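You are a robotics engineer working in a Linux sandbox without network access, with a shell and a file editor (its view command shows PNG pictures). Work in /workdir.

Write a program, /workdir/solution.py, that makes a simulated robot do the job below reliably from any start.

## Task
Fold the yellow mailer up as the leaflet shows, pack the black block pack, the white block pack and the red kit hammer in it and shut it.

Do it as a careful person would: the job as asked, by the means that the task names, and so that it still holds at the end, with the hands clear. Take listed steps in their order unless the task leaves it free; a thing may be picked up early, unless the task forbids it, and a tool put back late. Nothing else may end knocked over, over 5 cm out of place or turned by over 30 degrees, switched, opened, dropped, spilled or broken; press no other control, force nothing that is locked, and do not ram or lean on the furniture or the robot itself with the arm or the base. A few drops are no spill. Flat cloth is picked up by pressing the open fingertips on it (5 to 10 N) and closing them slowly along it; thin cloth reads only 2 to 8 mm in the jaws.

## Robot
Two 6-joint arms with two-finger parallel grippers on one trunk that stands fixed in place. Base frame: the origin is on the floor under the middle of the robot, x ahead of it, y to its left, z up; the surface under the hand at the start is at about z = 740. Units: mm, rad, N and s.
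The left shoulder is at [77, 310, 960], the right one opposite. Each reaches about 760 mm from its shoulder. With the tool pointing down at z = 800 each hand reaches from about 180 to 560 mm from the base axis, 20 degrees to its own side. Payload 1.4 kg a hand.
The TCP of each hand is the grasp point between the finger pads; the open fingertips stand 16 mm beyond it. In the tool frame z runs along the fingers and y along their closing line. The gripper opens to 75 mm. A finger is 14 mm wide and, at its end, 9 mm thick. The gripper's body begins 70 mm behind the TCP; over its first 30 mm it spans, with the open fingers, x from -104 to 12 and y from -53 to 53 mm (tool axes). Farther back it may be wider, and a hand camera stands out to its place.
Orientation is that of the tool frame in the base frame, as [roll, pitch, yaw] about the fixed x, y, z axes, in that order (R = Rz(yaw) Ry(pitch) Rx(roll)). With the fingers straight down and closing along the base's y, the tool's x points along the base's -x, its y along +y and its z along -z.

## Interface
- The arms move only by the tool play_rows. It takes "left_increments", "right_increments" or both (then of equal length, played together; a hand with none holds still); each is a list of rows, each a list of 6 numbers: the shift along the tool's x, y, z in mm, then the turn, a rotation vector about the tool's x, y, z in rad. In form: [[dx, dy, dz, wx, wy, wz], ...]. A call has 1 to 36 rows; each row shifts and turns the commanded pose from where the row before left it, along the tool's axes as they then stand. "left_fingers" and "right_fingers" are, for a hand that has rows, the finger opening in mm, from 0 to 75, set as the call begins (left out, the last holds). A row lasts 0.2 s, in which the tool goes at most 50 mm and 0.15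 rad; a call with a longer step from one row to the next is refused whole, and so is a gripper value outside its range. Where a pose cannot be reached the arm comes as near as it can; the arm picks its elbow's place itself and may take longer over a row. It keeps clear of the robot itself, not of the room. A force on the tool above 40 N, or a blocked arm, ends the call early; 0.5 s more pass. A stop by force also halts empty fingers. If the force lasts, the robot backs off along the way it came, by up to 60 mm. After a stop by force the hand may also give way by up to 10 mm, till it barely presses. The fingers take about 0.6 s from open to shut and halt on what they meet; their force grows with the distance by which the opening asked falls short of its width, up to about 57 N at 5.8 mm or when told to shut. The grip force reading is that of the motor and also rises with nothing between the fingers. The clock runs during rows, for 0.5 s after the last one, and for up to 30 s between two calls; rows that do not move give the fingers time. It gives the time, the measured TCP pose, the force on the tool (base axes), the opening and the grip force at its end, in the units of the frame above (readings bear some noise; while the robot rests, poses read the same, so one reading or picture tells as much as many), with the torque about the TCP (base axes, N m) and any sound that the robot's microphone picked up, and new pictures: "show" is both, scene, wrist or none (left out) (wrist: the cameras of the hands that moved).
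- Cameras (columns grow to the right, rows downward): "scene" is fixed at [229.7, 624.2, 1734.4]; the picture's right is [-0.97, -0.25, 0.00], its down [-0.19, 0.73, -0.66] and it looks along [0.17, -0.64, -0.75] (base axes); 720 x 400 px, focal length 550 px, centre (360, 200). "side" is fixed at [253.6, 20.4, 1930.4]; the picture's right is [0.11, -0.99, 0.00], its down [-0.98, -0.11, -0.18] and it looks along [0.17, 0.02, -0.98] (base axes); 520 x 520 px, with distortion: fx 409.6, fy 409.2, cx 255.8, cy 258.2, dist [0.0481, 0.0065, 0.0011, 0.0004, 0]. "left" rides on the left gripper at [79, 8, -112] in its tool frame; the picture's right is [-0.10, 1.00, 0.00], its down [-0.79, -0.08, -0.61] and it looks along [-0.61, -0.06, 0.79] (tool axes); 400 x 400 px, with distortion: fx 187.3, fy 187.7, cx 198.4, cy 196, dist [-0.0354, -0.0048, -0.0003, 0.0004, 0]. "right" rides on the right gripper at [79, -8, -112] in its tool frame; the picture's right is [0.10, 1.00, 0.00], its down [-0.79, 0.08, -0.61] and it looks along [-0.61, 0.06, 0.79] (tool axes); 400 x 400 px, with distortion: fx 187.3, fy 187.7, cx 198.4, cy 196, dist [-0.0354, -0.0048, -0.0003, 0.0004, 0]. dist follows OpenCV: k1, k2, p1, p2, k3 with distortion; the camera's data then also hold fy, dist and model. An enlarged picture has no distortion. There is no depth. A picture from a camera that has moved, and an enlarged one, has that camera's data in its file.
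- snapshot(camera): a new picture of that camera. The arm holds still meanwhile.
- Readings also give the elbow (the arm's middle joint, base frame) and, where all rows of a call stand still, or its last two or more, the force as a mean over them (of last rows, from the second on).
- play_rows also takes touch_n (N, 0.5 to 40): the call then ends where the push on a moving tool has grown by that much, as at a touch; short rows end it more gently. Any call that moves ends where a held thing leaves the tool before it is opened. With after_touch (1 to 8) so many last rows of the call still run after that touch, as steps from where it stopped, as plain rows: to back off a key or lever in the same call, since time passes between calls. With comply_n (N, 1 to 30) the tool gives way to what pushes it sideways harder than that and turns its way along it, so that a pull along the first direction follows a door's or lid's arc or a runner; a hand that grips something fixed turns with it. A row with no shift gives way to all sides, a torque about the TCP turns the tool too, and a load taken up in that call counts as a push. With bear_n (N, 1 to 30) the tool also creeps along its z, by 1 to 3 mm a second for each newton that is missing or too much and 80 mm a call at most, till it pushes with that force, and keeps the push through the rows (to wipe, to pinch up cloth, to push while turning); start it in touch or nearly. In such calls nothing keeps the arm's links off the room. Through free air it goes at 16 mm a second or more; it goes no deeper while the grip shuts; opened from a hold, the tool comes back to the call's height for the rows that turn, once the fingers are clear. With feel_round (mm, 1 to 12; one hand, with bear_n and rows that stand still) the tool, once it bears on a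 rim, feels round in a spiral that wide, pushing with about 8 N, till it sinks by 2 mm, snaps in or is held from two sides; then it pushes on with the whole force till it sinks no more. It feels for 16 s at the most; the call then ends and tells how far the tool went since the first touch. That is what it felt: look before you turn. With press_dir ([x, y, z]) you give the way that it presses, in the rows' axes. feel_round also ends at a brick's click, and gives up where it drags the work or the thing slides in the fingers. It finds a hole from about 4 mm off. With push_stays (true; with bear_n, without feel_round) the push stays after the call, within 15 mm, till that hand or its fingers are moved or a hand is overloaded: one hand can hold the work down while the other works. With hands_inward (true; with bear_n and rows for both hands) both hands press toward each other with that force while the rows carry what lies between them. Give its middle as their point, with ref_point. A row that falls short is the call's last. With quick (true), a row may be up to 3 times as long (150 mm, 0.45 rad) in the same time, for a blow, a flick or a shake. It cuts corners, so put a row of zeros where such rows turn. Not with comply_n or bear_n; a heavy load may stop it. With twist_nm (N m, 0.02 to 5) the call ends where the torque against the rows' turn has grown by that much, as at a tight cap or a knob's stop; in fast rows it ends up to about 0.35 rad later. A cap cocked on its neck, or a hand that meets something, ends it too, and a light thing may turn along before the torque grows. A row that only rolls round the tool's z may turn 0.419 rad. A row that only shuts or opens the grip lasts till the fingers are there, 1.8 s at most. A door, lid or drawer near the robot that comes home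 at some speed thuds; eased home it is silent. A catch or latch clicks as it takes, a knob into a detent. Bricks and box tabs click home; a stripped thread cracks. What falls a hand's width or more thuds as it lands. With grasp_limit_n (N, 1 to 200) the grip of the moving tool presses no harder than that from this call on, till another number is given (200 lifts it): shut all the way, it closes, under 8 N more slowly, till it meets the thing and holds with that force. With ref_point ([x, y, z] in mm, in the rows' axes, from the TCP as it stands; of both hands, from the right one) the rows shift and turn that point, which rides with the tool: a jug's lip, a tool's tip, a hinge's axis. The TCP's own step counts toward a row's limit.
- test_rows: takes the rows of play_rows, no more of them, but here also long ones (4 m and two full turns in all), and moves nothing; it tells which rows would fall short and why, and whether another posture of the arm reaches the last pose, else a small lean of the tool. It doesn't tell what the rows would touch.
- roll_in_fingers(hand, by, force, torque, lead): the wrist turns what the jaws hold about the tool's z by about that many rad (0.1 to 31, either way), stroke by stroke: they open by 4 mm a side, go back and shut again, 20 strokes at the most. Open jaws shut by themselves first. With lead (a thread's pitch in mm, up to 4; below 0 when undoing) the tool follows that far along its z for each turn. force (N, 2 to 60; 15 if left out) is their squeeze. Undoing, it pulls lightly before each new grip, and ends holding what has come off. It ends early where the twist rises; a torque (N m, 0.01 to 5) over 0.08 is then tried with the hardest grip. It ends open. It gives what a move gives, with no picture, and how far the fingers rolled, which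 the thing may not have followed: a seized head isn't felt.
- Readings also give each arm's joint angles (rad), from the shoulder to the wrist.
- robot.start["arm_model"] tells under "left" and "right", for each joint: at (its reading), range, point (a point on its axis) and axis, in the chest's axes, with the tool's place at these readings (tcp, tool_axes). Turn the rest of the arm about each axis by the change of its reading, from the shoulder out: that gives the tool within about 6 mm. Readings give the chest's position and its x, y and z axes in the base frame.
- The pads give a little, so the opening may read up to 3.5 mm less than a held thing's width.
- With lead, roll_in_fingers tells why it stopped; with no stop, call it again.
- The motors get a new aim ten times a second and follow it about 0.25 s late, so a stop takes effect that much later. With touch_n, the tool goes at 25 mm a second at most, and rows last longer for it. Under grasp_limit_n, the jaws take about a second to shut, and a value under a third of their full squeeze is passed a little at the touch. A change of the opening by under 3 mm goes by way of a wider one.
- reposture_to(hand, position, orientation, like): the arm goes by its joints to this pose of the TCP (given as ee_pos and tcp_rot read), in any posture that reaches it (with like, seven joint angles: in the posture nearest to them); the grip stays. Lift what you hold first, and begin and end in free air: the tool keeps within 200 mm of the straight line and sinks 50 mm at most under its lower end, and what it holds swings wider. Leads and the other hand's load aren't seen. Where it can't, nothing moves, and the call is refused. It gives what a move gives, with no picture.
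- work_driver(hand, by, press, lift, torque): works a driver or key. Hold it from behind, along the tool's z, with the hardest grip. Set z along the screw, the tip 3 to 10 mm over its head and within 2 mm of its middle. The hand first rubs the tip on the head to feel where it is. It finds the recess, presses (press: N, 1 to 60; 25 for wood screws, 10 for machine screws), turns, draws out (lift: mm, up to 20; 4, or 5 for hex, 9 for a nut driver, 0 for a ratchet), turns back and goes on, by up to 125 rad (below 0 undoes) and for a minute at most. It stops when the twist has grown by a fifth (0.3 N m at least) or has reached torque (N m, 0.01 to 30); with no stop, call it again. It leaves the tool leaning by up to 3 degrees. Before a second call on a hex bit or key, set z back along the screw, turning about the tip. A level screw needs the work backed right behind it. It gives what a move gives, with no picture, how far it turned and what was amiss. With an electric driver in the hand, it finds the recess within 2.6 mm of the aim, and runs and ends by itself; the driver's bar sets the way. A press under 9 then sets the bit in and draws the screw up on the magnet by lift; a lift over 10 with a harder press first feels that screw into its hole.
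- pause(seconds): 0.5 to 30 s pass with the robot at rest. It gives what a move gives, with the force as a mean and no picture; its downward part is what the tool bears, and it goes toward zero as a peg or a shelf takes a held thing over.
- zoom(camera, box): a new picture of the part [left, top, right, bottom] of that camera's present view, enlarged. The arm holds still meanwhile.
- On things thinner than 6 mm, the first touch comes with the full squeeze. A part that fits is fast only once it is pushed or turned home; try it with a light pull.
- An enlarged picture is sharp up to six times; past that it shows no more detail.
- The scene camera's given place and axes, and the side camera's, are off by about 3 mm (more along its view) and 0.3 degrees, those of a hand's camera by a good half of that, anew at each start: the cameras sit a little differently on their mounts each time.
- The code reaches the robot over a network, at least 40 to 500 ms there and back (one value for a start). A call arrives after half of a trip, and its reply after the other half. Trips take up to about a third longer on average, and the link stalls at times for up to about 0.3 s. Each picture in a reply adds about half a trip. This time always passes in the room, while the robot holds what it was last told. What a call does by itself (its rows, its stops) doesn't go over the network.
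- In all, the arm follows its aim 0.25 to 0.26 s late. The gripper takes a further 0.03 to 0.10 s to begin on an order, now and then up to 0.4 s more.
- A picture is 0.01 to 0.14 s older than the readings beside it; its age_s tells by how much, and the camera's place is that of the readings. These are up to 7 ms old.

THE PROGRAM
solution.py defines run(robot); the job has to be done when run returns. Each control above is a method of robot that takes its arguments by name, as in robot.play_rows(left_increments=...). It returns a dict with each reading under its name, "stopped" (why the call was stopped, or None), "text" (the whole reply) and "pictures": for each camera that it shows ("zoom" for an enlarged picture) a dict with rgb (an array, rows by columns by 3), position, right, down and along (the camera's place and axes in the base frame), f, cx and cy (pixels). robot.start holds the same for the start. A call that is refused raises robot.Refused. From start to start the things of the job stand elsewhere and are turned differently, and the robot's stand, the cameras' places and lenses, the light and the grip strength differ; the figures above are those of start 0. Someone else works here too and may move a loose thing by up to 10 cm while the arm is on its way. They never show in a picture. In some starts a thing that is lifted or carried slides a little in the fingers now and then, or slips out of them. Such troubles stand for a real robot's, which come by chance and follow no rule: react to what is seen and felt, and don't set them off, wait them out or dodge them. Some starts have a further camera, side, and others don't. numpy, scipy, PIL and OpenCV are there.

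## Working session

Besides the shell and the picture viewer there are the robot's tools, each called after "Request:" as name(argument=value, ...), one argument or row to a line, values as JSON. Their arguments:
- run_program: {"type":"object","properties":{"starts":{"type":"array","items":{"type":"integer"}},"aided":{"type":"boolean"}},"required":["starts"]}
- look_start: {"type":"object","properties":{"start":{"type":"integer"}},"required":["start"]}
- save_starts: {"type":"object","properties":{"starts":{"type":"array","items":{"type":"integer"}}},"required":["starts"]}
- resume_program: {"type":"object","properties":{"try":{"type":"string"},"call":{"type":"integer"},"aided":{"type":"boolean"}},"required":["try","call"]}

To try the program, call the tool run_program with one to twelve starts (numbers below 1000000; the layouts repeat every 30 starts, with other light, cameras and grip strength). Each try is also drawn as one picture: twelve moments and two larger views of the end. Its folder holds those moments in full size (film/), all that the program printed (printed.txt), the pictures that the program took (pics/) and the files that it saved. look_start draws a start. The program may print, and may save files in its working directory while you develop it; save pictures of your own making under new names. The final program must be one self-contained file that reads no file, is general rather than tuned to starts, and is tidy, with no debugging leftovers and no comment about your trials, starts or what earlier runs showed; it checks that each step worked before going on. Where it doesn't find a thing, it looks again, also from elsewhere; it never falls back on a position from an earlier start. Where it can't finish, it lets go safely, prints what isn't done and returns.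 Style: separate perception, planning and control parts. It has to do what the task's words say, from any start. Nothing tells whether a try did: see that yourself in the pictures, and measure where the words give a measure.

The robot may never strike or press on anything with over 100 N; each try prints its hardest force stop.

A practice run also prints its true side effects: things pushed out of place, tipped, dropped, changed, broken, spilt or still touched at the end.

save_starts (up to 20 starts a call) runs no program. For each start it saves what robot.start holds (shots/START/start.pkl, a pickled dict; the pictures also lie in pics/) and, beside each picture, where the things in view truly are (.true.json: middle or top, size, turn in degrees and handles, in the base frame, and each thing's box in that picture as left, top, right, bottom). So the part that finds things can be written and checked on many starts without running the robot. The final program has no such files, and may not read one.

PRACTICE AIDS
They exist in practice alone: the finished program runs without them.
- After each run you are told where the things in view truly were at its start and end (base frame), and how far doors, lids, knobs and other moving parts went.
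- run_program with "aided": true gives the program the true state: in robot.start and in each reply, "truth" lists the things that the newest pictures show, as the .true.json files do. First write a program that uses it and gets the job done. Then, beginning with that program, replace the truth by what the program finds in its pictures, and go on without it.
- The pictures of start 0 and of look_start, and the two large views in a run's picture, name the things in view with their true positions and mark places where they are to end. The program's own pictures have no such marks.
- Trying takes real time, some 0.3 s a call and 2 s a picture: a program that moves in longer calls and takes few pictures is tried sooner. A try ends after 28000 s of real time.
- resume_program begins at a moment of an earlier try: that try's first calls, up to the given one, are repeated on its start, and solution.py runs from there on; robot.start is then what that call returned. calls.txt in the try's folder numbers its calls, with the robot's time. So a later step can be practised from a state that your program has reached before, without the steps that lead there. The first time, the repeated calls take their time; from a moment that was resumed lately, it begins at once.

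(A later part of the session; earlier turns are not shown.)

```bash
cd /workdir/dev && wc -l p[0-9]_*.py x_dev.py mock.py && cat p8_job.py
```

```text
   274 p0_geometry.py
    94 p1_card.py
   295 p2_sight.py
   152 p3_things.py
   254 p4_room.py
   507 p5_moves.py
   138 p6_arms.py
   141 p7_bench.py
   310 p8_job.py
   100 x_dev.py
    49 mock.py
  2314 total


# ---------------------------------------------------------------- the job

class Unfinished(Exception):
    """A part of the job that could not be done."""


class Job(Bench):
    """The leaflet's steps, then the packing, then the lid. Each step is measured, and tried again if it falls short."""

    post = None

    def stages(self):
        return {
            "finding the mailer": self.survey,
            "bringing the blank into reach": self.fetch_blank,
            "folding up the front wall": self.fold_front_wall,
            "folding up the back wall": self.fold_back_wall,
            **{f"folding the {side} ears in": partial(self.fold_ears, side) for side in ("right", "left")},
            **{f"rolling the {side} wall into its slots": partial(self.fold_flap, side) for side in ("left", "right")},
            **{"packing the " + name: partial(self.pack, name) for name in ITEMS},
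            "folding the lid's wings and tuck": self.fold_lid,
            "shutting the lid": self.shut,
        }

    def achieve(self, done, action, hand, tries=4):
        """Act until the goal is met; `hand` looks at the outcome each time."""
        for _ in range(tries):
            if done():
                return
            try:
                action()
                self.look(hand)
            except Trouble as trouble:
                self.recover(trouble, hand)
        if not done():
            raise Unfinished

    def recover(self, trouble, hand):
        print("Trouble:", trouble)
        self.withdraw()
        self.look(hand, 3)

    def fold(self, name, least, action, hand):
        self.achieve(lambda: self.angles[name] >= least, action, hand)

    def rooms_at(self, place, work, carrier=None):
        """The room left to the card on its way to a place, and to the hands in their work there."""
        grip = self.stance(carrier).pose if carrier else None
        margins = [margin for hand, angles, steps in work
                   for margin in self.room(hand).changed(place=place, arm=NO_BALLS, angles=angles).margins(steps)]
        return [room for room, *_ in margins] + [self.room(carrier or "right").sliding(place, grip)]

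    def best_place(self, seeds, work, carrier=None, strides=(16, 16, 4)):
        """A place near one of the seeds where the card stands free and there is room for the hands' work."""
        def score(*values):
            astray = np.linalg.norm((np.array(seeds) - values) * (1, 0.5, 5), axis=1).min()
            return min(soft_least(self.rooms_at(table_place(*values), work, carrier)), 4) - 0.04 * astray

        return table_place(*search(score, seeds, strides, 4, rounds=3)[0])

    def survey(self):
        """Find the blank, learn the arms' errors from pictures of it, and map what else is on the table."""
        views = list(self.first_views)
        for hand, stations in (("right", (15, -30)), ("left", (15, 45))):
            for swing in stations:
                self.arms.glide(hand, [station(hand, swing, 320, 1030, 18)])
                views.append(self.arms.snapshot(hand))
            self.arms.glide(hand, [PARK[hand]])
        self.sight.find_blank(views, 240, 60)
        self.clutter = Clutter(views, self.place)
        for hand in ("right", "left"):
            for pose in varied_views(self.room(hand), self.mounts[hand], 13):
                with suppress(Trouble):
                    views.append(self.picture_from(hand, pose))
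                    self.sight.learn(views[-1])
            self.park(hand)
        for view in views:
            self.sight.aim_camera(view)
        self.clutter = Clutter(views, self.place)
        self.survey_views = views

    def span_ear(self, angles, side=-15):
        return span(dict(angles, **{BACK_EAR: 0}), BACK_EAR, -35, side, 1, 62)

    def stand_ear(self, angles, side=-15):
        return stand_up(angles, BACK_EAR, -28, side, 1, 0.5, 20)

    def wall_work(self):
        """The main steps of folding both walls, for judging a place."""
        flat = dict(self.angles, **{BACK_EAR: 45, "back": min(self.angles["back"], 32)})
        lifted, stood, raised = (dict(flat, front=angle) for angle in (16, 48, 84))
        return [("right", flat, span(dict(flat, front=0), "front", 30, -15, -1, 42)[1:4]),
                ("right", lifted, stand_up(lifted, "front", 30, 15, 1, 3)),
                ("left", stood, raise_front_wall(stood, -50, 35, -1)[1:-1]),
                ("left", raised, raise_back_wall(raised, 26)[1:-2])]

    def fetch_blank(self):
        """Bring the blank to where the left hand can swing both walls: by a fingertip first, then by an ear."""
        def ear_work():
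            raised = dict(self.angles, **{BACK_EAR: 26})
            return [("right", self.angles, self.span_ear(self.angles)), ("right", raised, self.stand_ear(raised))]

        def lift_ear():
            if min(self.rooms_at(self.place, ear_work())[:-1]) < 4:
                yaw = heading(self.place)
                target = self.best_place([(*self.place[:2, 3], yaw), (335, -255, yaw)], ear_work(), strides=(16, 16, 0))
                shift = apply(inverse(self.place), target[:3, 3])
                self.attempt("right", lambda tilt: drag(shift, self.place[:3, :3].T @ rot_y(-tilt) @ DOWN), [(0,)], (5,))
                self.sight.place = target
                self.look("right")
            self.attempt("right", partial(self.span_ear, self.angles), [(-15,)], (6,))

        def carry_by_ear():
            self.attempt("right", partial(self.stand_ear, self.angles), [(-15,)], (8,))
            target = self.best_place(WALL_PLACES, self.wall_work(), "right")
            if min(self.rooms_at(target, self.wall_work(), "right")) < 0:
                ready = dict(self.angles, **{BACK_EAR: 48})
                target = self.best_place([(340, -250, 16), (325, -230, 10)], [("left", ready, lift_back_wall(ready, 20))], "right")
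            self.carry("right", target)
            self.release("right")
            self.expect({BACK_EAR: 49})
            self.park("right")

        def carry_by_wall():
            self.attempt("left", partial(lift_back_wall, self.angles), [(20,)], (6,), 6)
            self.carry("left", self.best_place(WALL_PLACES, self.wall_work(), "left"))
            self.release("left")
            self.expect({"back": 33, BACK_EAR: 42})

        def in_reach():
            return min(self.rooms_at(self.place, self.wall_work())[:-1]) > -4

        self.fold(BACK_EAR, 14, lift_ear, "right")
        self.fold(BACK_EAR, 36, carry_by_ear, "left")
        self.achieve(in_reach, carry_by_wall, "left")

    def fold_front_wall(self):
        def lift():
            self.park("left")
            self.attempt("right", lambda along, side: span(dict(self.angles, front=0), "front", along, side, -1, 42), [(30, -15)], (10, 6))

        def stand():
            self.park("left")
            self.attempt("right", lambda along, side: stand_up(self.angles, "front", along, side, 1, 3), [(30, 15)], (10, 6))
            self.release("right")
            self.expect({"front": 49})
            self.park("right")

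        def swing_over():
            self.attempt("left", lambda along, side: raise_front_wall(self.angles, along, side, -1), [(-50, 35)], (8, 5), 6)
            self.release("left")
            self.expect({"front": 84})

        self.fold("front", 9, lift, "right")
        self.fold("front", 36, stand, "left")
        self.fold("front", 72, swing_over, "left")

    def fold_back_wall(self):
        def swing_over():
            angles = self.angles
            steps = self.plan(self.room("left").changed(arm=NO_BALLS), partial(raise_back_wall, angles), [(26,)], (4,), 6)
            *there, further, ease, home = steps
            right = self.room("right").changed(arm=swept("left", self.place, there))
            pin = self.plan(right, lambda u, v, *lean: staying(press_on(angles, (u, v, CARD), leaning(*lean), 50, 9), there),
                            [(0, -215, -138, 20, 0)], (10, 10, 16, 8, 20))
            self.perform("right", pin[:-1])
            self.perform("left", there)
            self.lift_off("right")
            folded = self.angles
            over, touch, lean, off = self.plan(self.room("right"), lambda *lean: lean_on_wall(folded, leaning(*lean)),
                                               [(-110, 20, roll) for roll in (0, 90, -90, 180)], (16, 8, 20), 6)
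            self.perform("right", [over, touch])
            self.play(right=lean, left=further)
            self.play(right=off, left=ease)
            self.expect({"lid": 0})
            self.park("right")
            self.perform("left", [home], approach=False)
            self.release("left")
            self.expect({"back": 84, "lid": 0, "right back ear": -22})

        self.fold("back", 77, swing_over, "left")

    def take_to(self, holder, seed, work, to):
        """Have a hand hold the box at a place near the seed that suits the other hand's work."""
        if self.holder != holder or self.post != seed:
            self.hold(holder, to)
            target = self.best_place([seed], work(), holder)
            if max(gap(self.place, target) / np.array([6, 2])) > 1:
                self.carry(holder, target)
            self.post = seed
            self.look(OTHER[holder])

    def hold_for(self, side):
        """Have the other hand hold the box while this side is worked on, at a place that suits the next flap to roll."""
        flap = "right" if self.angles["left inner"] > 60 else "left"

        def work():
            ready = dict(self.angles, **{f"{flap} {end} ear": 85 for end in ("front", "back")})
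            held = hold_front_wall(ready, OTHER[flap], 88)[-1].ways[-1].pose
            return [(flap, ready, roll_wall(ready, flap, 0, 24, -8)),
                    (OTHER[flap], ready, [Step("tip", [Way(held), Way(tipping(flap) @ held)], None, 3, touch=("front",))])]

        self.take_to(OTHER[side], FLAP_PLACES[flap], work, 88 if flap == "left" else 91)

    def fold_ears(self, side):
        s = SIGN[side]

        def push(name):
            def steps(a, b, c, d, e, f):
                return push_round(self.angles, name, (s * a, b, s * c), (s * d, e, s * f), most, 48, 24, SETTING)

            self.hold_for(side)
            most = 146 if "back" in name or self.angles[name] > 50 else 138
            self.attempt(side, steps, EAR_SEEDS, (16, 8, 20) * 2, 6)
            self.expect({name: 84})

        for name in (f"{side} front ear", f"{side} back ear"):
            self.fold(name, 76, partial(push, name), side)

    def fold_flap(self, side):
        """Roll one side's flap over its ears, and press the tabs home."""
        s, holder = SIGN[side], OTHER[side]
        flap = [f"{side} {part}" for part in ("outer", "top", "inner")]
        self.arms.heard = ""

        def right_wall(least):
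            if self.angles["back"] < least:
                self.attempt(side, lambda a, b, c: right_back_wall(self.angles, side, leaning(s * a, b, s * c)),
                             [(90, 43, 70), (98, 80, 80)], (16, 8, 20), 3)
                self.expect({"back": 86})

        def roll():
            self.hold_for(side)
            self.fold_ears(side)
            right_wall(81)
            steps = self.plan(self.room(side), partial(roll_wall, self.angles, side), [(0, 24, -8)], (0, 4, 0), 3)
            level = self.stance(holder)
            self.play(**{holder: Step("tip", [Way(level.pose), Way(tipping(side) @ level.pose)], pace=6, holds=ON_CARD)})
            self.perform(side, steps[:2])
            self.play(**{holder: Step("level", [Way(level.pose), level], pace=6, holds=ON_CARD)})
            self.perform(side, steps[2:], approach=False)

        def latch():
            self.hold_for(side)
            right_wall(87)
            self.attempt(side, lambda tilt: press_rim(self.angles, side, tilt, -10), [(28,)], (4,), 3)

        def latched():
            return self.arms.heard.count("click") >= 2

        self.achieve(lambda: latched() or sum(self.angles[name] for name in flap) > 235, roll, side)
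        self.achieve(latched, latch, side)

    def pack(self, name):
        pass

    def fold_lid(self):
        def wing_steps(angles, side, lean=70, pitch=0):
            return fold_wing(angles, side, lean, pitch, 65)

        def hold(side):
            self.take_to(OTHER[side], (400, -90, 0), lambda: [(side, self.angles, wing_steps(self.angles, side, 64))], 91)

        def wing(side):
            hold(side)
            self.attempt(side, partial(wing_steps, self.angles, side), [(70, 0), (59, 2)], (8, 10), 3)

        def tuck():
            hold("left")
            to = max(28, self.angles["tuck"] + 6)
            self.attempt("left", lambda side: crease_tuck(self.angles, 65, side, 1, 88, -10, to), [(-30,)], (6,), 4)

        for side in ("right", "left"):
            self.fold(f"{side} wing", 88, partial(wing, side), side)
        self.fold("tuck", 42, tuck, "left")

    def shut(self):
        def lead_in():
            if self.holder:
                self.carry(self.holder, table_place(395, -95, 0))
                self.park(self.holder)
                self.look("left")
            angles = dict(self.angles, back=90.5)
            left = self.plan(self.room("left").changed(arm=NO_BALLS), lambda *lean: push_tuck(angles, lean[:3], lean[3:], 0),
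                             [(104, 43, -110, 160, 30, -80)], (16, 8, 20) * 2, 5)
            right = self.plan(self.room("right").changed(arm=swept("left", self.place, left[2:])),
                              lambda *lean: steady_lid(angles, leaning(*lean), 0), [(-82, 47, -80), (-74, 37, 0)], (16, 8, 20), 6)
            self.perform("left", left[:1])
            self.steer("left", lambda state: -UP, (-0.5, 3), left=left[1])
            self.perform("right", right[:2])
            extra = 0
            for index in (2, 3):
                extra = self.steer("right", lambda state: crease_frames(state)["lid"][:3, 2], (-2, 4), extra, left=left[index], right=right[index])
            self.play(left=left[4], right=right[4])
            self.lift_off("right")
            self.park("right")

        def press():
            self.attempt("left", lambda *lean: press_lid(self.angles, leaning(*lean), 0), [(130, 25, 90), (130, 25, -90)], (16, 8, 20), 6)

        self.fold("lid", 58, lead_in, "left")
        self.fold("lid", 86, press, "left")


FLAP_PLACES = {"left": (400, -255, -10), "right": (400, -150, -10)}
WALL_PLACES = [(410, -260, 28), (410, -290, 28), (405, -235, 28)]
EAR_SEEDS = [(100, 30, 180, 90, 45, 180), (100, 5, 0, 74, 30, 0), (104, 42, 90, 134, 56, 90), (116, 34, 30, 174, 18, 80),
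             (72, 46, 75, 144, 56, 110)]
```

```bash
cd /workdir/dev && cat p7_bench.py
```

```text
# ---------------------------------------------------------------- control: two hands at one mailer

OTHER = {"left": "right", "right": "left"}
PARK = {"left": frame(rot_y(-10) @ DOWN, (330, 360, 980)), "right": frame(rot_y(-10) @ DOWN, (330, -500, 980))}


class Bench:
    """Joins what is seen, planned and done: it keeps the picture of the mailer true while the hands work on it."""

    def __init__(self, robot):
        self.sight = Sight()
        self.arms = Arms(robot, self.sight.errors)
        self.first_views = [self.arms.view(*entry) for entry in robot.start["pictures"].items()]
        self.mounts = {view.hand: view.mount for view in self.first_views}
        self.fixed_cameras = [name for name in robot.start["pictures"] if name not in HANDS]
        self.clutter, self.holder, self.things, self.worked = None, None, NO_BALLS, set()

    @property
    def place(self):
        return self.sight.place

    @property
    def angles(self):
        return self.sight.angles

    def expect(self, angles):
        """Note the angles that creases should have by now; those that change will be measured with more care."""
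        self.worked.update(name for name, angle in angles.items() if abs(angle - self.angles[name]) > 4)
        self.sight.angles = {**self.angles, **angles}

    def room(self, hand):
        return Room(self.sight.errors[hand], self.place, self.angles, self.clutter, self.arms.balls(OTHER[hand]), self.things)

    def go(self, hand, pose, opening=None, cargo=NO_BALLS):
        if gap(self.arms.aim(hand), pose) < (1, 1) and opening is None:
            return
        stations = self.room(hand).route(self.arms.aim(hand), pose, max(self.arms.width(hand), opening or 0), cargo)
        if stations is None:
            raise Trouble(f"the {hand} hand finds no free way")
        self.arms.glide(hand, stations, opening)

    def park(self, hand):
        if self.holder == hand:
            self.release(hand)
        self.go(hand, PARK[hand])

    def plan(self, room, make, seeds, strides, enough=8):
        """The steps that `make` gives for the values, near some seeds, that leave room enough."""
        steps = make(*search(lambda *values: room.score(make(*values)), seeds, strides, enough)[0])
        least, what, step = min(room.margins(steps))
        if least < -4:
            raise Trouble(f"the {room.hand} hand has no room for '{step}' because of {what}")
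        return steps

    def play(self, **steps):
        for way in (way for step in steps.values() for way in step.ways if way.angles):
            self.expect(way.angles)
        self.arms.play(self.place, **steps)

    def perform(self, hand, steps, approach=True):
        if approach:
            self.go(hand, self.place @ steps[0].ways[0].pose, steps[0].fingers)
        for step in steps:
            self.play(**{hand: step})

    def attempt(self, hand, make, seeds, strides, enough=8):
        self.perform(hand, self.plan(self.room(hand), make, seeds, strides, enough))

    def steer(self, lead, direction, limits, extra=0.0, **steps):
        """Play steps in short stretches, and let one hand push harder along a direction for as long as it lags."""
        for first in [*range(0, len(steps[lead].ways), 3), -1]:
            parts = {hand: Step(step.name, step.ways[first:][:3]) for hand, step in steps.items()}
            along = direction(parts[lead].ways[-1].angles)
            parts[lead].ways = [Way(way.pose, way.load + wrench(extra * along, way.pose[:3, 3]), way.angles)
                                for way in parts[lead].ways]
            self.play(**parts)
            extra = np.clip(extra + 0.8 * self.arms.shortfall(lead, self.place[:3, :3] @ along), *limits)
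        return extra

    def stance(self, hand):
        """Where a hand is told to be and what it puts on, in the mailer's frame."""
        return Way(inverse(self.place) @ self.arms.aim(hand), move_wrench(inverse(self.place), self.arms.load[hand]))

    def hold(self, hand, to):
        """Hold the box down by its front wall, with that wall at this angle."""
        if self.holder != hand:
            self.park(OTHER[hand])
            self.attempt(hand, partial(hold_front_wall, self.angles, hand, to), [(32,)], (3,), 5)
            self.holder, pose = hand, self.stance(hand).pose
            self.play(**{hand: Step("press", [Way(pose, pressing(5, pose[:3, 3]))], holds=ON_CARD)})

    def carry(self, hand, target):
        """Slide the mailer to another place by the panel that a hand holds."""
        stance, grip = self.stance(hand), inverse(self.place) @ self.arms.tip(hand)
        moves = [blend(np.eye(4), inverse(self.place) @ target, share) for share in np.linspace(0, 1, 8)]
        try:
            self.play(**{hand: Step("carry", [Way(move @ stance.pose, move_wrench(move, stance.load)) for move in moves],
                                    holds=(0.5, 12))})
        finally:
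            self.sight.place = on_table(self.arms.tip(hand) @ inverse(grip))

    def release(self, hand, opening=50):
        self.holder = None
        self.perform(hand, let_go(self.stance(hand), opening), approach=False)

    def lift_off(self, hand):
        pose = self.stance(hand).pose
        self.play(**{hand: Step("off", [Way(shifted(pose, z * UP)) for z in (0, 12, 60)])})

    def withdraw(self):
        """After trouble: stop pushing, let go, and take both hands away from the mailer."""
        for hand in sorted(HANDS, key=lambda hand: hand == self.holder):
            if self.room(hand).clearance(solve_joints(hand, self.arms.aim(hand)[None])[0], self.arms.width(hand)) < 12:
                with suppress(Trouble):
                    width = self.arms.width(hand)
                    self.arms.follow({hand: [Way(self.arms.tip(hand))]}, least=3,
                                     **{hand + "_fingers": min(75.0, width + 25 * (width > 0.5))})
                    self.arms.follow({hand: [Way(pose) for pose in self.room(hand).way_out(self.arms.aim(hand), self.arms.width(hand))]})
            with suppress(Trouble):
                self.go(hand, PARK[hand])
        self.holder = None

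    def picture_from(self, hand, pose):
        self.go(hand, pose, 75)
        return self.arms.snapshot(hand)

    def look(self, hand, count=2):
        """Measure the mailer's place and creases with a hand's camera; look for it farther off if it is not where expected."""
        for shift in (0, 60, 150):
            if shift:
                views = views + [self.arms.snapshot(camera) for camera in self.fixed_cameras]
                self.sight.place = locate(views, self.place, self.angles, shift, shift / 3)
            expected = self.sight.loosened(self.worked)
            poses = telling_views(self.room(hand), self.mounts[hand], self.arms.aim(hand), expected.mailer_variance(), count)
            views = [self.picture_from(hand, pose) for pose in poses]
            if views and self.sight.measure(views, self.worked):
                self.worked = set()
                return
        raise Trouble("the mailer cannot be made out")
```

```bash
cd /workdir/dev && cat p5_moves.py
```

```text
# ---------------------------------------------------------------- planning: the moves that fold card

SETTING = 12
ON_CARD = (0.5, 6.5)
BACK_EAR = "left back ear"
LID_REACH = TUCK_REACH = 42


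def pressing(force, point):
    return wrench((0, 0, -force), point)


def jaws(panel, reach, along, lean, side, camera):
    """Fingertips at `reach` from a crease and `along` it, lying in a plane that stands `lean` degrees off `panel`.

    The fingers point at the crease, slanted by `side` toward its +y; `camera` is the sign of the camera's y."""
    return panel @ frame(rot_y(-lean), (reach, along, 0)) @ frame(rot_z(-side) @ pointing((-1, 0, 0), (0, camera, 0)))


def span(angles, name, along, side, camera, lean, press=14, length=None, play=5):
    """Lift a flap off the table: one fingertip pins the card behind the crease, the other takes the flap's edge."""
    crease = crease_frames(angles)[name]
    outward = crease[:3, 0]
    edge = (length or PANELS[name].length) + play
    opening = min(75, edge - 1)
    start = jaws(crease, edge - opening / 2, along, 88, side, camera)
    heel = apply(crease, (edge - opening - 9 + play / 2, along, 1.6))
    middle = start[:3, 3]
    touch = ("table", *PANELS)

    def turned(degrees):
        return hinge(heel, crease[:3, 1], -degrees) @ start

    up = dict(angles, **{name: lean})
    swing = [Way(turned(a), pressing(press, heel), dict(angles, **{name: a})) for a in np.linspace(4, lean, 12)]
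    free = shifted(turned(lean), 5 * (UP - outward))
    return [
        Step("over", [Way(shifted(start, z * UP), angles=angles) for z in (60, 11)], opening, touch=touch),
        Step("press", [Way(start), Way(start, pressing(press, middle))], opening, pace=3, touch=touch),
        Step("close", [Way(start, pressing(press, middle))], 0, 70, grip=15, touch=touch, rows=9, holds=(50, 80)),
        Step("span", swing, None, 70, touch=touch),
        Step("open", [Way(turned(lean), pressing(2, heel), up), Way(free)], 75, touch=touch),
        Step("away", [Way(shifted(turned(0.7 * lean), 60 * UP), angles=dict(angles, **{name: set_angle(lean)}))], 75,
             pace=20, touch=touch),
    ]


def seize(angles, name, to, depth, along, side, camera, grips=(200,), length=None, press=0, least=26):
    """Pinch a raised flap with jaws that stand at the angle `to`; as they shut, the flap rises to that angle."""
    crease = crease_frames(dict(angles, **{name: 0}))[name]
    length = length or PANELS[name].length
    rest = angles[name]
    touch = ("table", name, PANELS[name].parent)

    def width(angle):
        return depth * np.tan(np.radians(to - angle)) + CARD

    def pose(angle, offset):
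        edge = crease @ frame(origin=(length * cos(angle), 0, length * sin(angle)))
        return jaws(edge @ frame(rot_y(-to), rot_y(-to) @ (0, 0, offset - CARD / 2)), -depth, along, 0, side, camera)

    opening = min(75, max(least, width(rest) + 14))
    start = pose(rest, width(rest) / 2)
    load = pressing(press, apply(crease, (0, along, 0)))
    steps = [Step("over", [Way(backed(start, depth + d), angles=angles) for d in (20, 4)], opening, touch=touch),
             Step("down", [Way(start)], opening, pace=5, touch=touch),
             Step("close", [Way(start, load)], 0, width(rest), grip=12, touch=touch, rows=5)]
    marks = np.linspace(rest, to, len(grips) + 1)
    for grip, low, high in zip(grips, marks, marks[1:]):
        ways = [Way(pose(a, width(a) / 2), load, dict(angles, **{name: a})) for a in np.linspace(low, high, 6)]
        steps.append(Step("squeeze", ways, 0, width(high), grip=grip, touch=touch))
    steps[-1].holds = (0.5, 12)
    return steps


def swing(name, course, reach, along, side, camera, loads, touch=()):
    """Carry a pinched panel through a course of crease angles."""
    ways = [Way(jaws(crease_frames(angles)[name], reach, along, 0, side, camera), load, angles)
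            for angles, load in zip(course, loads)]
    return Step("swing", ways, None, 3, touch=(name, *touch), holds=(0.5, 12))


def let_go(way, opening, distance=55, touch=()):
    return [Step("let go", [Way(way.pose, angles=way.angles)], opening, touch=touch, rows=2),
            Step("away", [Way(backed(way.pose, distance))], opening, pace=15, touch=touch)]


def course(angles, names, marks, stride=6):
    """Crease angles from mark to mark, in small strides."""
    marks = np.array(marks, float).reshape(len(marks), -1)
    rows = [marks[0]]
    for a, b in zip(marks, marks[1:]):
        rows += list(np.linspace(a, b, int(np.ceil(abs(b - a).max() / stride)) + 1)[1:])
    return [dict(angles, **dict(zip(names, row))) for row in rows]


def holding(angles, kept, names):
    """The moments that hold these creases at their angles."""
    frames = crease_frames(angles)
    return wrench(moment=sum(-frames[n][:3, 1] * crease_moment(n, angles[n], kept.get(n, 0)) for n in names))


def swing_back_wall(marks, angles, side, kept=0, stride=6):
    """Carry the back wall by its pinched left ear past marks of the wall's and the ear's angles."""
    def load(state):
        press = np.interp(crease_moment("back", state["back"], kept), (0, 270, 400, 440), (1, 2, 6, 9))
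        return holding(state, {"back": kept}, ("back",)) + wrench((-0.2 * press, 0, -press), (66.5, 106, 0))

    states = course(angles, ("back", BACK_EAR), marks, stride)
    return swing(BACK_EAR, states, 40, -50, side, 1, [load(state) for state in states])


def seize_back_wall(angles, side):
    """The steps that pinch the back wall's left ear, and the wall's and the ear's angles then."""
    to = max(angles[BACK_EAR] + 3, np.interp(angles["back"], (0, 30), (52, 35)))
    return seize(angles, BACK_EAR, to, PANELS[BACK_EAR].length - 40, -50, side, 1), (angles["back"], to)


def lift_back_wall(angles, side):
    """Bend the back wall up a little, which takes the lid off the table and makes the blank shorter."""
    steps, start = seize_back_wall(angles, side)
    return steps + [swing_back_wall([start, (35, 35), (78, 28)], angles, side),
                    swing_back_wall([(78, 28), (38, 38)], angles, side, kept=36)]


def raise_back_wall(angles, side):
    """Swing the back wall far over by its left ear, so that it springs back to nearly upright."""
    steps, start = seize_back_wall(angles, side)
    marks = [(30, 35), (60, 15), (90, 0), (115, -15), (135, -32), (148, -45)]
    further = swing_back_wall([(148, -45), (154, -45)], angles, side, stride=2)
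    for way in further.ways:
        way.load = pressing(3, (66.5, 106, 0))
    return steps + [swing_back_wall([start] + [mark for mark in marks if mark[0] > start[0] + 12], angles, side), further,
                    Step("ease", further.ways[::-1], None, 3, pace=6, touch=further.touch),
                    swing_back_wall([(142, -40), (120, -22), (92, -8)], angles, side, kept=86, stride=10)]


def lean_on_wall(angles, rotation, along=-45, force=18, reach=56):
    """Press on the back wall while the other hand holds it folded over, and let go of it again."""
    def way(back, push):
        state = dict(angles, back=back, lid=min(0, 1.8 * (150 - back)))
        panel = crease_frames(state)["back"]
        load = wrench(push * np.array([-sin(11), 0, -cos(11)]), apply(panel, (reach, along, 0)))
        return Way(fingertip_on(panel, reach, along, rotation), load, state)

    start, touch = way(138, 0).pose, ("back", "lid")
    lean = [way(back, push) for back, push in zip(np.linspace(142, 158, 5), np.linspace(8, force, 5))]
    return [Step("over", [Way(backed(start, d), angles=dict(angles, back=140)) for d in (60, 12)], 0, touch=touch),
            Step("touch", [way(140, 5), lean[0]], 0, pace=4, touch=touch),
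            Step("lean", lean[1:], 0, pace=4, touch=touch, hold=SETTING),
            Step("off", [way(150, 8), way(142, 2), Way(start), Way(backed(start, 70))], 0, pace=6, touch=touch)]


def raise_front_wall(angles, along, side, camera, to=88, depth=24):
    """Swing the front wall far over, so that it springs back to nearly upright."""
    over = course(angles, ("front",), [to, 152])
    back = course(angles, ("front",), [152, 88], 10)[1:]
    reach = PANELS["front"].length - depth

    def load(state, kept):
        press = np.interp(crease_moment("front", state["front"], kept), (0, 270, 440), (1, 4, 9))
        return holding(state, {"front": kept}, ("front",)) + pressing(press, (-66.5, -along, 0))

    grips = (20, 32, 200) if to - angles["front"] > 50 else (200,)
    there, home = (swing("front", part, reach, along, side, camera, [load(state, kept) for state in part])
                   for part, kept in ((over, 0), (back, 86)))
    there.hold = SETTING
    return seize(angles, "front", to, depth, along, side, camera, grips) + [there, home]


def stand_up(angles, name, along, side, camera, press, depth=17):
    """Pinch a flap that stands a little off the table and fold it past upright; it ends held at its ease."""
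    states = course(angles, (name,), [68, 102]) + course(angles, (name,), [102, 60], 14)[1:]
    foot = apply(crease_frames(angles)[name], (0, along, 0))
    loads = [holding(state, {name: 0 if i < 7 else 50}, (name,)) + pressing(press, foot) for i, state in enumerate(states)]
    return seize(angles, name, 68, depth, along, side, camera, (24, 200), press=press) + [
        swing(name, states, PANELS[name].length - depth, along, side, camera, loads)]


def pinch(angles, name, reach, along, side, camera, opening=36):
    """Take hold of a panel that stands free."""
    pose = jaws(crease_frames(angles)[name], reach, along, 0, side, camera)
    return [Step("over", [Way(backed(pose, 70), angles=angles), Way(backed(pose, 35))], opening),
            Step("down", [Way(pose)], opening, pace=7, touch=(name,)),
            Step("close", [Way(pose)], 0, 3, grip=200, touch=(name,), rows=6, holds=ON_CARD)]


def hold_front_wall(angles, hand, to, side=32):
    """Pinch the front wall near one end and set it upright, so that the hand can hold and carry the box."""
    states, s = course(angles, ("front",), [angles["front"], to + 0.01]), SIGN[hand]
    grip = (47, -58 * s, side * s, -s)
    return pinch(angles, "front", *grip) + [swing("front", states, *grip, [NO_LOAD] * len(states))]


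def drag(shift, rotation, force=9):
    """Slide the flat blank over the table under the shut fingertips."""
    start, touch = frame(rotation, (0, 0, 3)), ("table", *PANELS)
    end = shifted(start, shift)

    def way(pose, press, pull=0):
        return Way(pose, wrench(pull * unit(shift) - press * UP, pose[:3, 3]))

    return [Step("over", [Way(shifted(start, z * UP)) for z in (60, 10)], 0, touch=touch),
            Step("press", [Way(start), way(start, force)], 0, pace=3, touch=touch),
            Step("drag", [way(pose, force, 0.4 * force) for pose in (start, end)], 0, pace=8, touch=touch),
            Step("off", [way(end, force / 2), Way(end), Way(shifted(end, 50 * UP))], 0, touch=touch)]


def fingertip_on(panel, reach, along, rotation, middle=0, half=8):
    """The pose in which a fingertip, turned so, touches a panel's underside at this point.

    The tip lies within `half` of `middle` on the closing line: by default it is that of the shut fingers."""
    normal = panel[:3, 2]
    support = abs(normal @ rotation) @ (7, half, 0)
    return frame(rotation, apply(panel, (reach, along, -CARD / 2)) - support * normal - middle * rotation[:, 1])


def leaning(toward, tilt, roll):
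    """A hand that leans by `tilt` toward a heading; with no roll its camera is on the upper side."""
    return rot_z(toward) @ rot_y(tilt) @ DOWN @ rot_z(roll)


def push_way(state, name, reach, along, rotation, moments=None, middle=0, half=8):
    """A fingertip on a panel's underside that puts these moments on creases, as far as its friction lets it."""
    frames = crease_frames(state)
    panel = frames[name]
    pose = fingertip_on(panel, reach, along, rotation, middle, half)
    if not moments:
        return Way(pose, angles=state)
    point = apply(panel, (reach, along, 0))
    normal, slide = moments[name] / reach * panel[:3, 2], np.zeros(3)
    for other, moment in moments.items():
        if other != name:
            lever = np.cross(point - frames[other][:3, 3], frames[other][:3, 1])
            flat = lever - lever @ panel[:3, 2] * panel[:3, 2]
            slide += flat * (moment - lever @ normal) / (flat @ flat + 100)
    slide *= min(1, 0.65 * np.linalg.norm(normal) / (np.linalg.norm(slide) + 1e-9))
    return Way(pose, wrench(normal + slide, point), state)


def between(first, last, share):
    return leaning(*(first + np.subtract(last, first) * np.clip(share, 0, 1)))


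def push_round(angles, name, first, last, most, reach, along, hold=0):
    """Push an ear or a wing round with the shut fingers, and ease off as it springs back."""
    kept, rest = (0.654 if hold else 0.557) * most - 7, angles.get(name, 0)
    along = np.copysign(along, PANELS[name].corners[:, 1].mean())

    def way(angle, kept=None):
        moments = None if kept is None else {name: crease_moment(name, angle, kept)}
        if moments:
            moments[PANELS[name].parent] = 25
        return push_way(dict(angles, **{name: angle}), name, reach, along, between(first, last, angle / most), moments)

    start, end = way(rest - 17).pose, way(kept - 17).pose
    there = Step("push", [way(a, rest) for a in np.linspace(rest, most, 18)], 0, touch=(name,))
    there.hold = hold
    beside = shifted(start, 26 * crease_frames(angles)[name][:3, 0])
    return [Step("over", [Way(backed(beside, 60), angles=angles), Way(backed(beside, 30)), Way(beside), Way(start)], 0), there,
            Step("back", [way(a, kept) for a in np.linspace(most, kept, 6)], 0, touch=(name,)),
            Step("away", [Way(end), Way(backed(end, 70))], 0, pace=15, touch=(name,))]


def crease_tuck(angles, along, side, camera, most, lid, to=28, depth=38):
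    """Pinch the tuck and bend it over, leaning the lid back meanwhile."""
    reach = PANELS["tuck"].length - depth
    over = course(angles, ("tuck", "lid"), [(to, angles.get("lid", 0)), (most, lid)])
    kept = set_angle(most) + 8
    back = course(angles, ("tuck", "lid"), [(most, lid), (kept, 0)], 10)[1:]

    def load(state, kept):
        frames = crease_frames(state)
        push = (crease_moment("lid", state["lid"]) - crease_moment("tuck", state["tuck"], kept)) / PANELS["lid"].length
        return holding(state, {"tuck": kept}, ("tuck",)) + wrench(push * frames["lid"][:3, 2], frames["tuck"][:3, 3])

    there, home = (swing("tuck", part, reach, along, side, camera, [load(state, k) for state in part], ("lid",))
                   for part, k in ((over, 0), (back, kept)))
    there.hold = SETTING
    return (seize(angles, "tuck", to, depth, along, side, camera, least=60) + [there, home]
            + let_go(home.ways[-1], 40, depth + 15, ("tuck",)))


def fold_wing(angles, side, lean, pitch, along, most=126, reach=44, opening=66):
    """Push a wing of the lid round with one finger, then squeeze it flat against the lid, so that it stays upright.

    The lid gives way at first, and must be back up when the wing nears the rim."""
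    s, name = SIDES[side], f"{side} wing"
    rest, lid = angles.get(name, 0), angles.get("lid", 0)
    touch = (name, "lid")

    def way(angle, pushing=True):
        give = np.interp(angle - rest, (0, 15, 45, 80, 105), (6, 24, 20, 4, 0)) if pushing and rest < 30 else 0
        rotation = rot_y(-pitch * np.clip(1 - angle / 110, 0, 1)) @ rot_x(-s * lean) @ DOWN @ rot_z(90 * s)
        state = dict(angles, lid=lid + give, **{name: angle})
        moments = {name: crease_moment(name, angle, rest), "lid": 5 * give} if pushing else None
        way = push_way(state, name, reach, -s * along, rotation, moments, -np.sign(rotation[0, 1]) * (opening / 2 + 4), 4)
        way.angles = dict(state, lid=lid + give / 2)
        return way

    start, there = way(rest - 17, False).pose, [way(a) for a in np.linspace(rest, most, 20)]
    beside = shifted(start, 26 * crease_frames(angles)[name][:3, 0])
    end = there[-1].pose
    shut = shifted(end, (crease_frames(angles)["lid"][0, 3] - 3 - end[0, 3], 0, 0))
    free = shifted(end, (0, s * 45, 0))
    return [Step("over", [Way(backed(beside, 40), angles=angles), Way(backed(beside, 20)), Way(beside), Way(start)], opening),
            Step("push", there, opening, touch=touch),
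            Step("squeeze", [Way(shut, angles=dict(angles, **{name: 175}))], 0, 6, grip=200, pace=6, touch=touch, rows=7),
            Step("open", [Way(end, angles=there[-1].angles)], opening, pace=6, touch=touch),
            Step("away", [Way(free, angles=dict(angles, **{name: 95})), Way(backed(free, 30))], opening, touch=touch)]


def tipping(side):
    """The turn that lifts one side's flap off the table."""
    return hinge((0, -SIDES[side] * 108, 0), (SIDES[side], 0, 0), 11)


def roll_wall(angles, side, flat_tilt, tilt, along, low=50):
    """Push a side flap up and over the ears from below, then straddle it and squeeze its tabs into their slots."""
    s = SIDES[side]
    names = [f"{side} {part}" for part in ("outer", "top", "inner")]
    touch = (*names, f"{side} front ear", f"{side} back ear")

    def way(outer, top, inner, lean, opening, pushing=1.0):
        state = dict(angles, **dict(zip(names, (outer, top, inner))))
        frames = crease_frames(state)
        panel = frames[names[2]]
        rotation = rot_x(-s * lean) @ rot_y(-np.interp(outer, (15, 70), (flat_tilt, tilt))) @ DOWN
        reach = np.interp(outer + top + inner, (30, 70, 200, 270), (55, 52, 52, 45))
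        point = apply(panel, (reach, -s * along, 0))
        arms = [np.cross(point - frames[n][:3, 3], (s, 0, 0))[1:] for n in names[::2]]
        moments = -np.interp(outer, (0, 80, 90), (50, 170, 290)), -np.interp(top, (0, 14), (0, 140))
        force = np.r_[0, np.linalg.lstsq(np.array(arms), moments, rcond=0.2)[0]]
        pose = fingertip_on(panel, reach, -s * along, rotation, -s * (opening / 2 + 4), 4)
        return Way(pose, wrench(pushing * force, point), state)

    def stretch(name, first, last, count, **options):
        return Step(name, [way(*row) for row in np.linspace(first, last, count + 1)[1:]], last[4], touch=touch, **options)

    marks = [(20, 5, 4, low, 0, 1), (54, 7, 7, 23, 0, 1), (71, 7, 7, 23, 75, 1), (90, 12, 12, 23, 75, 1),
             (90, 45, 14, 23, 75, 1), (90, 78, 14, 23, 75, 1), (90, 86, 44, 10, 75, 1),
             (90, 88, 60, 4, 50, 0.6), (90, 90, 74, 0, 27, 0.3), (90, 90, 90, 0, 8, 0)]
    under = way(*marks[0]).pose
    under = shifted(under, (0, 0, 36 - under[2, 3]))
    squeeze = stretch("squeeze", marks[-2], marks[-1], 3, grip=200, rows=9)
    squeeze.fingers = 0
    end = squeeze.ways[-1].pose
    high = shifted(end, 16 * UP)
    return [
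        Step("over", [Way(shifted(under, (0, s * 48, z)), angles=angles) for z in (40, 0)], 0),
        Step("under", [Way(under)], 0, touch=touch),
        *(stretch("roll", a, b, 1 + (a[4] == b[4]) * int(sum(b[:3]) - sum(a[:3])) // 7) for a, b in zip(marks, marks[1:-1])), squeeze,
        Step("again", [Way(end), Way(high)], 14, touch=touch, rows=3),
        Step("grip", [Way(high)], 0, 8, grip=12, touch=touch, rows=6),
        Step("seat", [Way(high, pressing(11, end[:3, 3])), Way(end, pressing(22, end[:3, 3]))], None, 8, pace=4, touch=touch),
        Step("ease", [Way(end)], None, 8, touch=touch),
        Step("let go", [Way(end)], 36, touch=touch, rows=2),
        Step("away", [Way(backed(end, d)) for d in (40, 80)], 36, pace=15, touch=touch)]


def press_on(angles, point, rotation, opening, force, touch=("table", *PANELS)):
    """Set the fingertips down on a point and press."""
    pose = frame(rotation, np.add(point, (0, 0, abs(rotation[2]) @ (7, opening / 2 + 8, 0))))
    return [Step("over", [Way(shifted(pose, z * UP), angles=angles) for z in (60, 12)], opening, touch=touch),
            Step("press", [Way(pose), Way(pose, pressing(force, point))], opening, pace=3, touch=touch)]


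def closing_forces(state, rest):
    """The forces on the tuck and on the lid that hold both at their angles and leave the box where it is."""
    frames = crease_frames(state)
    push = (crease_moment("tuck", state["tuck"], rest) + 40) / TUCK_REACH
    missing = 125 + 2.6 * state["lid"] - push * (TUCK_REACH + PANELS["lid"].length * cos(state["tuck"]))
    on_tuck, on_lid = push * frames["tuck"][:3, 2], max(3, missing / LID_REACH) * frames["lid"][:3, 2]
    drag = np.clip((on_tuck + on_lid)[0], 0, 0.3 * np.linalg.norm(on_lid))
    return on_tuck, on_lid + drag * frames["lid"][:3, 0]


def tuck_course(angles, most=114):
    """The lid's and the tuck's angles while the tuck is folded under, and while it goes in."""
    names = ("lid", "tuck")
    return (course(angles, names, [(44, angles["tuck"] + 24), (48, 95), (50, most)], 5),
            course(angles, names, [(50, most), (68, most)], 3)[1:])


def push_tuck(angles, first, last, along):
    """Bring the lid down by its tuck, fold the tuck under with the shut fingers and lead it in behind the front wall."""
    lid, rest = angles["lid"], angles["tuck"]

    def way(state, force=(0, 0, 0)):
        rotation = between(first, last, (state["tuck"] + state["lid"] - 50) / 120)
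        pose = fingertip_on(crease_frames(state)["tuck"], TUCK_REACH, along, rotation)
        return Way(pose, wrench(force, pose[:3, 3]), state)

    fold, enter = tuck_course(angles)
    lower = course(angles, ("lid", "tuck"), [(lid, rest), (lid + 8, rest + 14), (44, rest + 24)], 5)
    start, end = way(dict(angles, tuck=rest - 20)).pose, way(dict(enter[-1], tuck=100)).pose
    down = [way(state, -UP * np.interp(state["lid"] - lid, (0, 10, 20, 32), (0, 1.6, 2.3, 3.4))) for state in lower]
    return [Step("over", [Way(shifted(start, 35 * UP), angles=angles), Way(start)], 0),
            Step("lower", down, 0, touch=("tuck",)),
            Step("fold", [way(state, closing_forces(state, rest)[0]) for state in fold], 0, touch=("tuck",)),
            Step("enter", [way(state, closing_forces(state, rest)[0]) for state in enter], 0, touch=("tuck", "front")),
            Step("away", [Way(backed(shifted(end, (-x, 0, 4)), d), angles=dict(enter[-1], tuck=103))
                          for x, d in ((0, 0), (10, 15), (10, 60))], 0, touch=("tuck",))]


def steady_lid(angles, rotation, along):
    """Hold the box by its lid, and lower the lid, while the other hand works on the tuck."""
    def way(state, force=None):
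        pose = fingertip_on(crease_frames(state)["lid"], LID_REACH, along, rotation)
        return Way(pose, wrench(closing_forces(state, angles["tuck"])[1] if force is None else force, pose[:3, 3]), state)

    fold, enter = tuck_course(angles)
    start = way(fold[0], (0, 0, 0))
    normal = crease_frames(fold[0])["lid"][:3, 2]
    return [Step("over", [Way(shifted(start.pose, -d * normal), angles=fold[0]) for d in (50, 10)], 0, touch=("lid",)),
            Step("press", [start, way(fold[0], (-0.7, 0, -2.5))], 0, pace=3, touch=("lid",)),
            Step("fold", [way(state) for state in fold], 0, touch=("lid",)),
            Step("enter", [way(state) for state in enter], 0, touch=("lid",)),
            Step("away", [way(enter[-1], (-1.5, 0, -9))] * 3, 0, touch=("lid",))]


def press_lid(angles, rotation, along, reach=112, force=8):
    """Press the lid shut and keep it down until its crease has set."""
    def way(lid, push):
        state = dict(angles, lid=lid, tuck=np.interp(lid, (62, 90), (106, 90)))
        panel = crease_frames(state)["lid"]
        return Way(fingertip_on(panel, reach, along, rotation), pressing(push, apply(panel, (reach, along, 0))), state)

    start, end = way(angles["lid"] - 8, 0).pose, way(90, 0).pose
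    down = Step("shut", [way(lid, 4) for lid in np.linspace(angles["lid"], 90, 8)] + [way(90, force)], 0, pace=6, touch=("lid", "tuck"))
    down.hold = SETTING
    return [Step("over", [Way(shifted(start, 40 * UP), angles=angles), Way(start)], 0), down,
            Step("away", [Way(end), Way(shifted(end, 70 * UP))], 0, pace=6, touch=("lid", "tuck"))]


def right_back_wall(angles, side, rotation, reach=34, along=60):
    """Nudge the back wall upright by a wing of the lid, so that its ears no longer prop up the side wall's rim."""
    name = f"{side} wing"

    def way(back, bend):
        state = dict(angles, back=back, lid=angles.get("lid", 0) + bend, **{name: angles.get(name, 0) + bend})
        return push_way(state, name, reach, -SIDES[side] * along, rotation, {name: 3 * max(bend, 0)})

    start = way(76, -4).pose
    beside = shifted(start, (0, SIDES[side] * 40, 0))
    return [Step("over", [Way(backed(beside, 30), angles=dict(angles, back=80)), Way(beside), Way(start)], 0),
            Step("nudge", [way(82, 0), way(88, 4), way(88, 14), way(88, 0)], 0, pace=6, touch=(name,)),
            Step("away", [Way(start), Way(beside), Way(backed(beside, 30))], 0, pace=15, touch=(name,))]


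def press_rim(angles, side, tilt, along, force=20):
    """Press a double wall down by its rim, so that its tabs click home."""
    point = (along, SIDES[side] * 101, 75)
    touch = [f"{side} {part}" for part in ("outer", "top", "inner", "front ear", "back ear")]
    steps = press_on(angles, point, rot_y(-tilt) @ DOWN, 0, force, touch)
    steps[0].ways[0].pose = backed(steps[0].ways[1].pose, 25)
    on = steps[1].ways[0].pose
    return steps + [Step("off", [Way(on), Way(backed(on, 35))], 0, pace=6, touch=touch)]


# ---------------------------------------------------------------- planning: the moves that pack

def grip_on(item, pitch, flip, lean=0):
    """The fingertips' pose in an item's frame when they hold it low down, leaning by `pitch` along it."""
    rotation = rot_x(lean) @ rot_z(180 * flip) @ rot_y(-pitch) @ DOWN
    lowest = abs(rotation[2]) @ (7, item.width / 2 + 8, 0)
    return frame(rotation, (item.grip_at + 6 * rotation[0, 2], 0, lowest + 1))


def item_balls(item, pose):
    """Spheres along an item's outline."""
    return moved_balls(pose, np.c_[item.outline + (0, 0, 11), np.full(len(item.outline), 2)])


def pick_up(item, pose, pitch, flip, lean):
    grip, opening = pose @ grip_on(item, pitch, flip, lean), max(36, item.width + 15)
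    touch, holds = ("table", "floor", "clutter"), (item.width - 6, item.width + 5)
    return [Step("over", [Way(shifted(grip, 55 * UP))], opening, touch=touch),
            Step("down", [Way(shifted(grip, z * UP)) for z in (25, 0)], opening, pace=6, touch=touch),
            Step("close", [Way(grip)], 0, item.width, grip=35, touch=touch, rows=7, holds=holds),
            Step("lift", [Way(shifted(grip, z * UP)) for z in (15, 55)], None, item.width, touch=touch, holds=holds)]


def put_down(item, pose, pitch, flip):
    grip, opening = pose @ grip_on(item, pitch, flip), max(26, item.width + 8)
    touch, holds = ("table", "floor"), (item.width - 6, item.width + 5)
    high = shifted(grip, (98 - pose[2, 3]) * UP)
    return [Step("over", [Way(high)], None, item.width, touch=touch, holds=holds),
            Step("down", [Way(blend(grip, high, share)) for share in (0.7, 0.4, 0.15)] + [Way(grip, pressing(1.5, grip[:3, 3]))],
                 None, item.width, pace=7, touch=touch),
            Step("open", [Way(grip)], opening, touch=touch, rows=3),
            Step("away", [Way(blend(grip, high, share)) for share in (0.3, 1)], opening, touch=touch)]


def pull_nearer(item, pose, way_round, tilt, roll, distance):
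    """Hook two fingers behind an item that lies too far off, and pull it across its length."""
    toward = np.array([0, way_round, 0])
    behind = item.width / 2 + 15 + 14 * np.tan(np.radians(tilt))
    start = pose @ frame(leaning(90 * way_round, tilt, roll), (item.grip_at, -way_round * behind, 4 + 7 * sin(tilt)))
    end, touch = shifted(start, (distance + 8) * pose[:3, :3] @ toward), ("table", "clutter")
    clear = shifted(end, -10 * pose[:3, :3] @ toward)
    return [Step("over", [Way(shifted(start, 50 * UP))], 40, touch=touch),
            Step("down", [Way(start)], 40, pace=6, touch=touch),
            Step("pull", [Way(blend(start, end, share)) for share in (0.3, 0.6, 1)], 40, pace=6, touch=touch),
            Step("away", [Way(clear), Way(shifted(clear, 50 * UP))], 40, touch=touch)]
```

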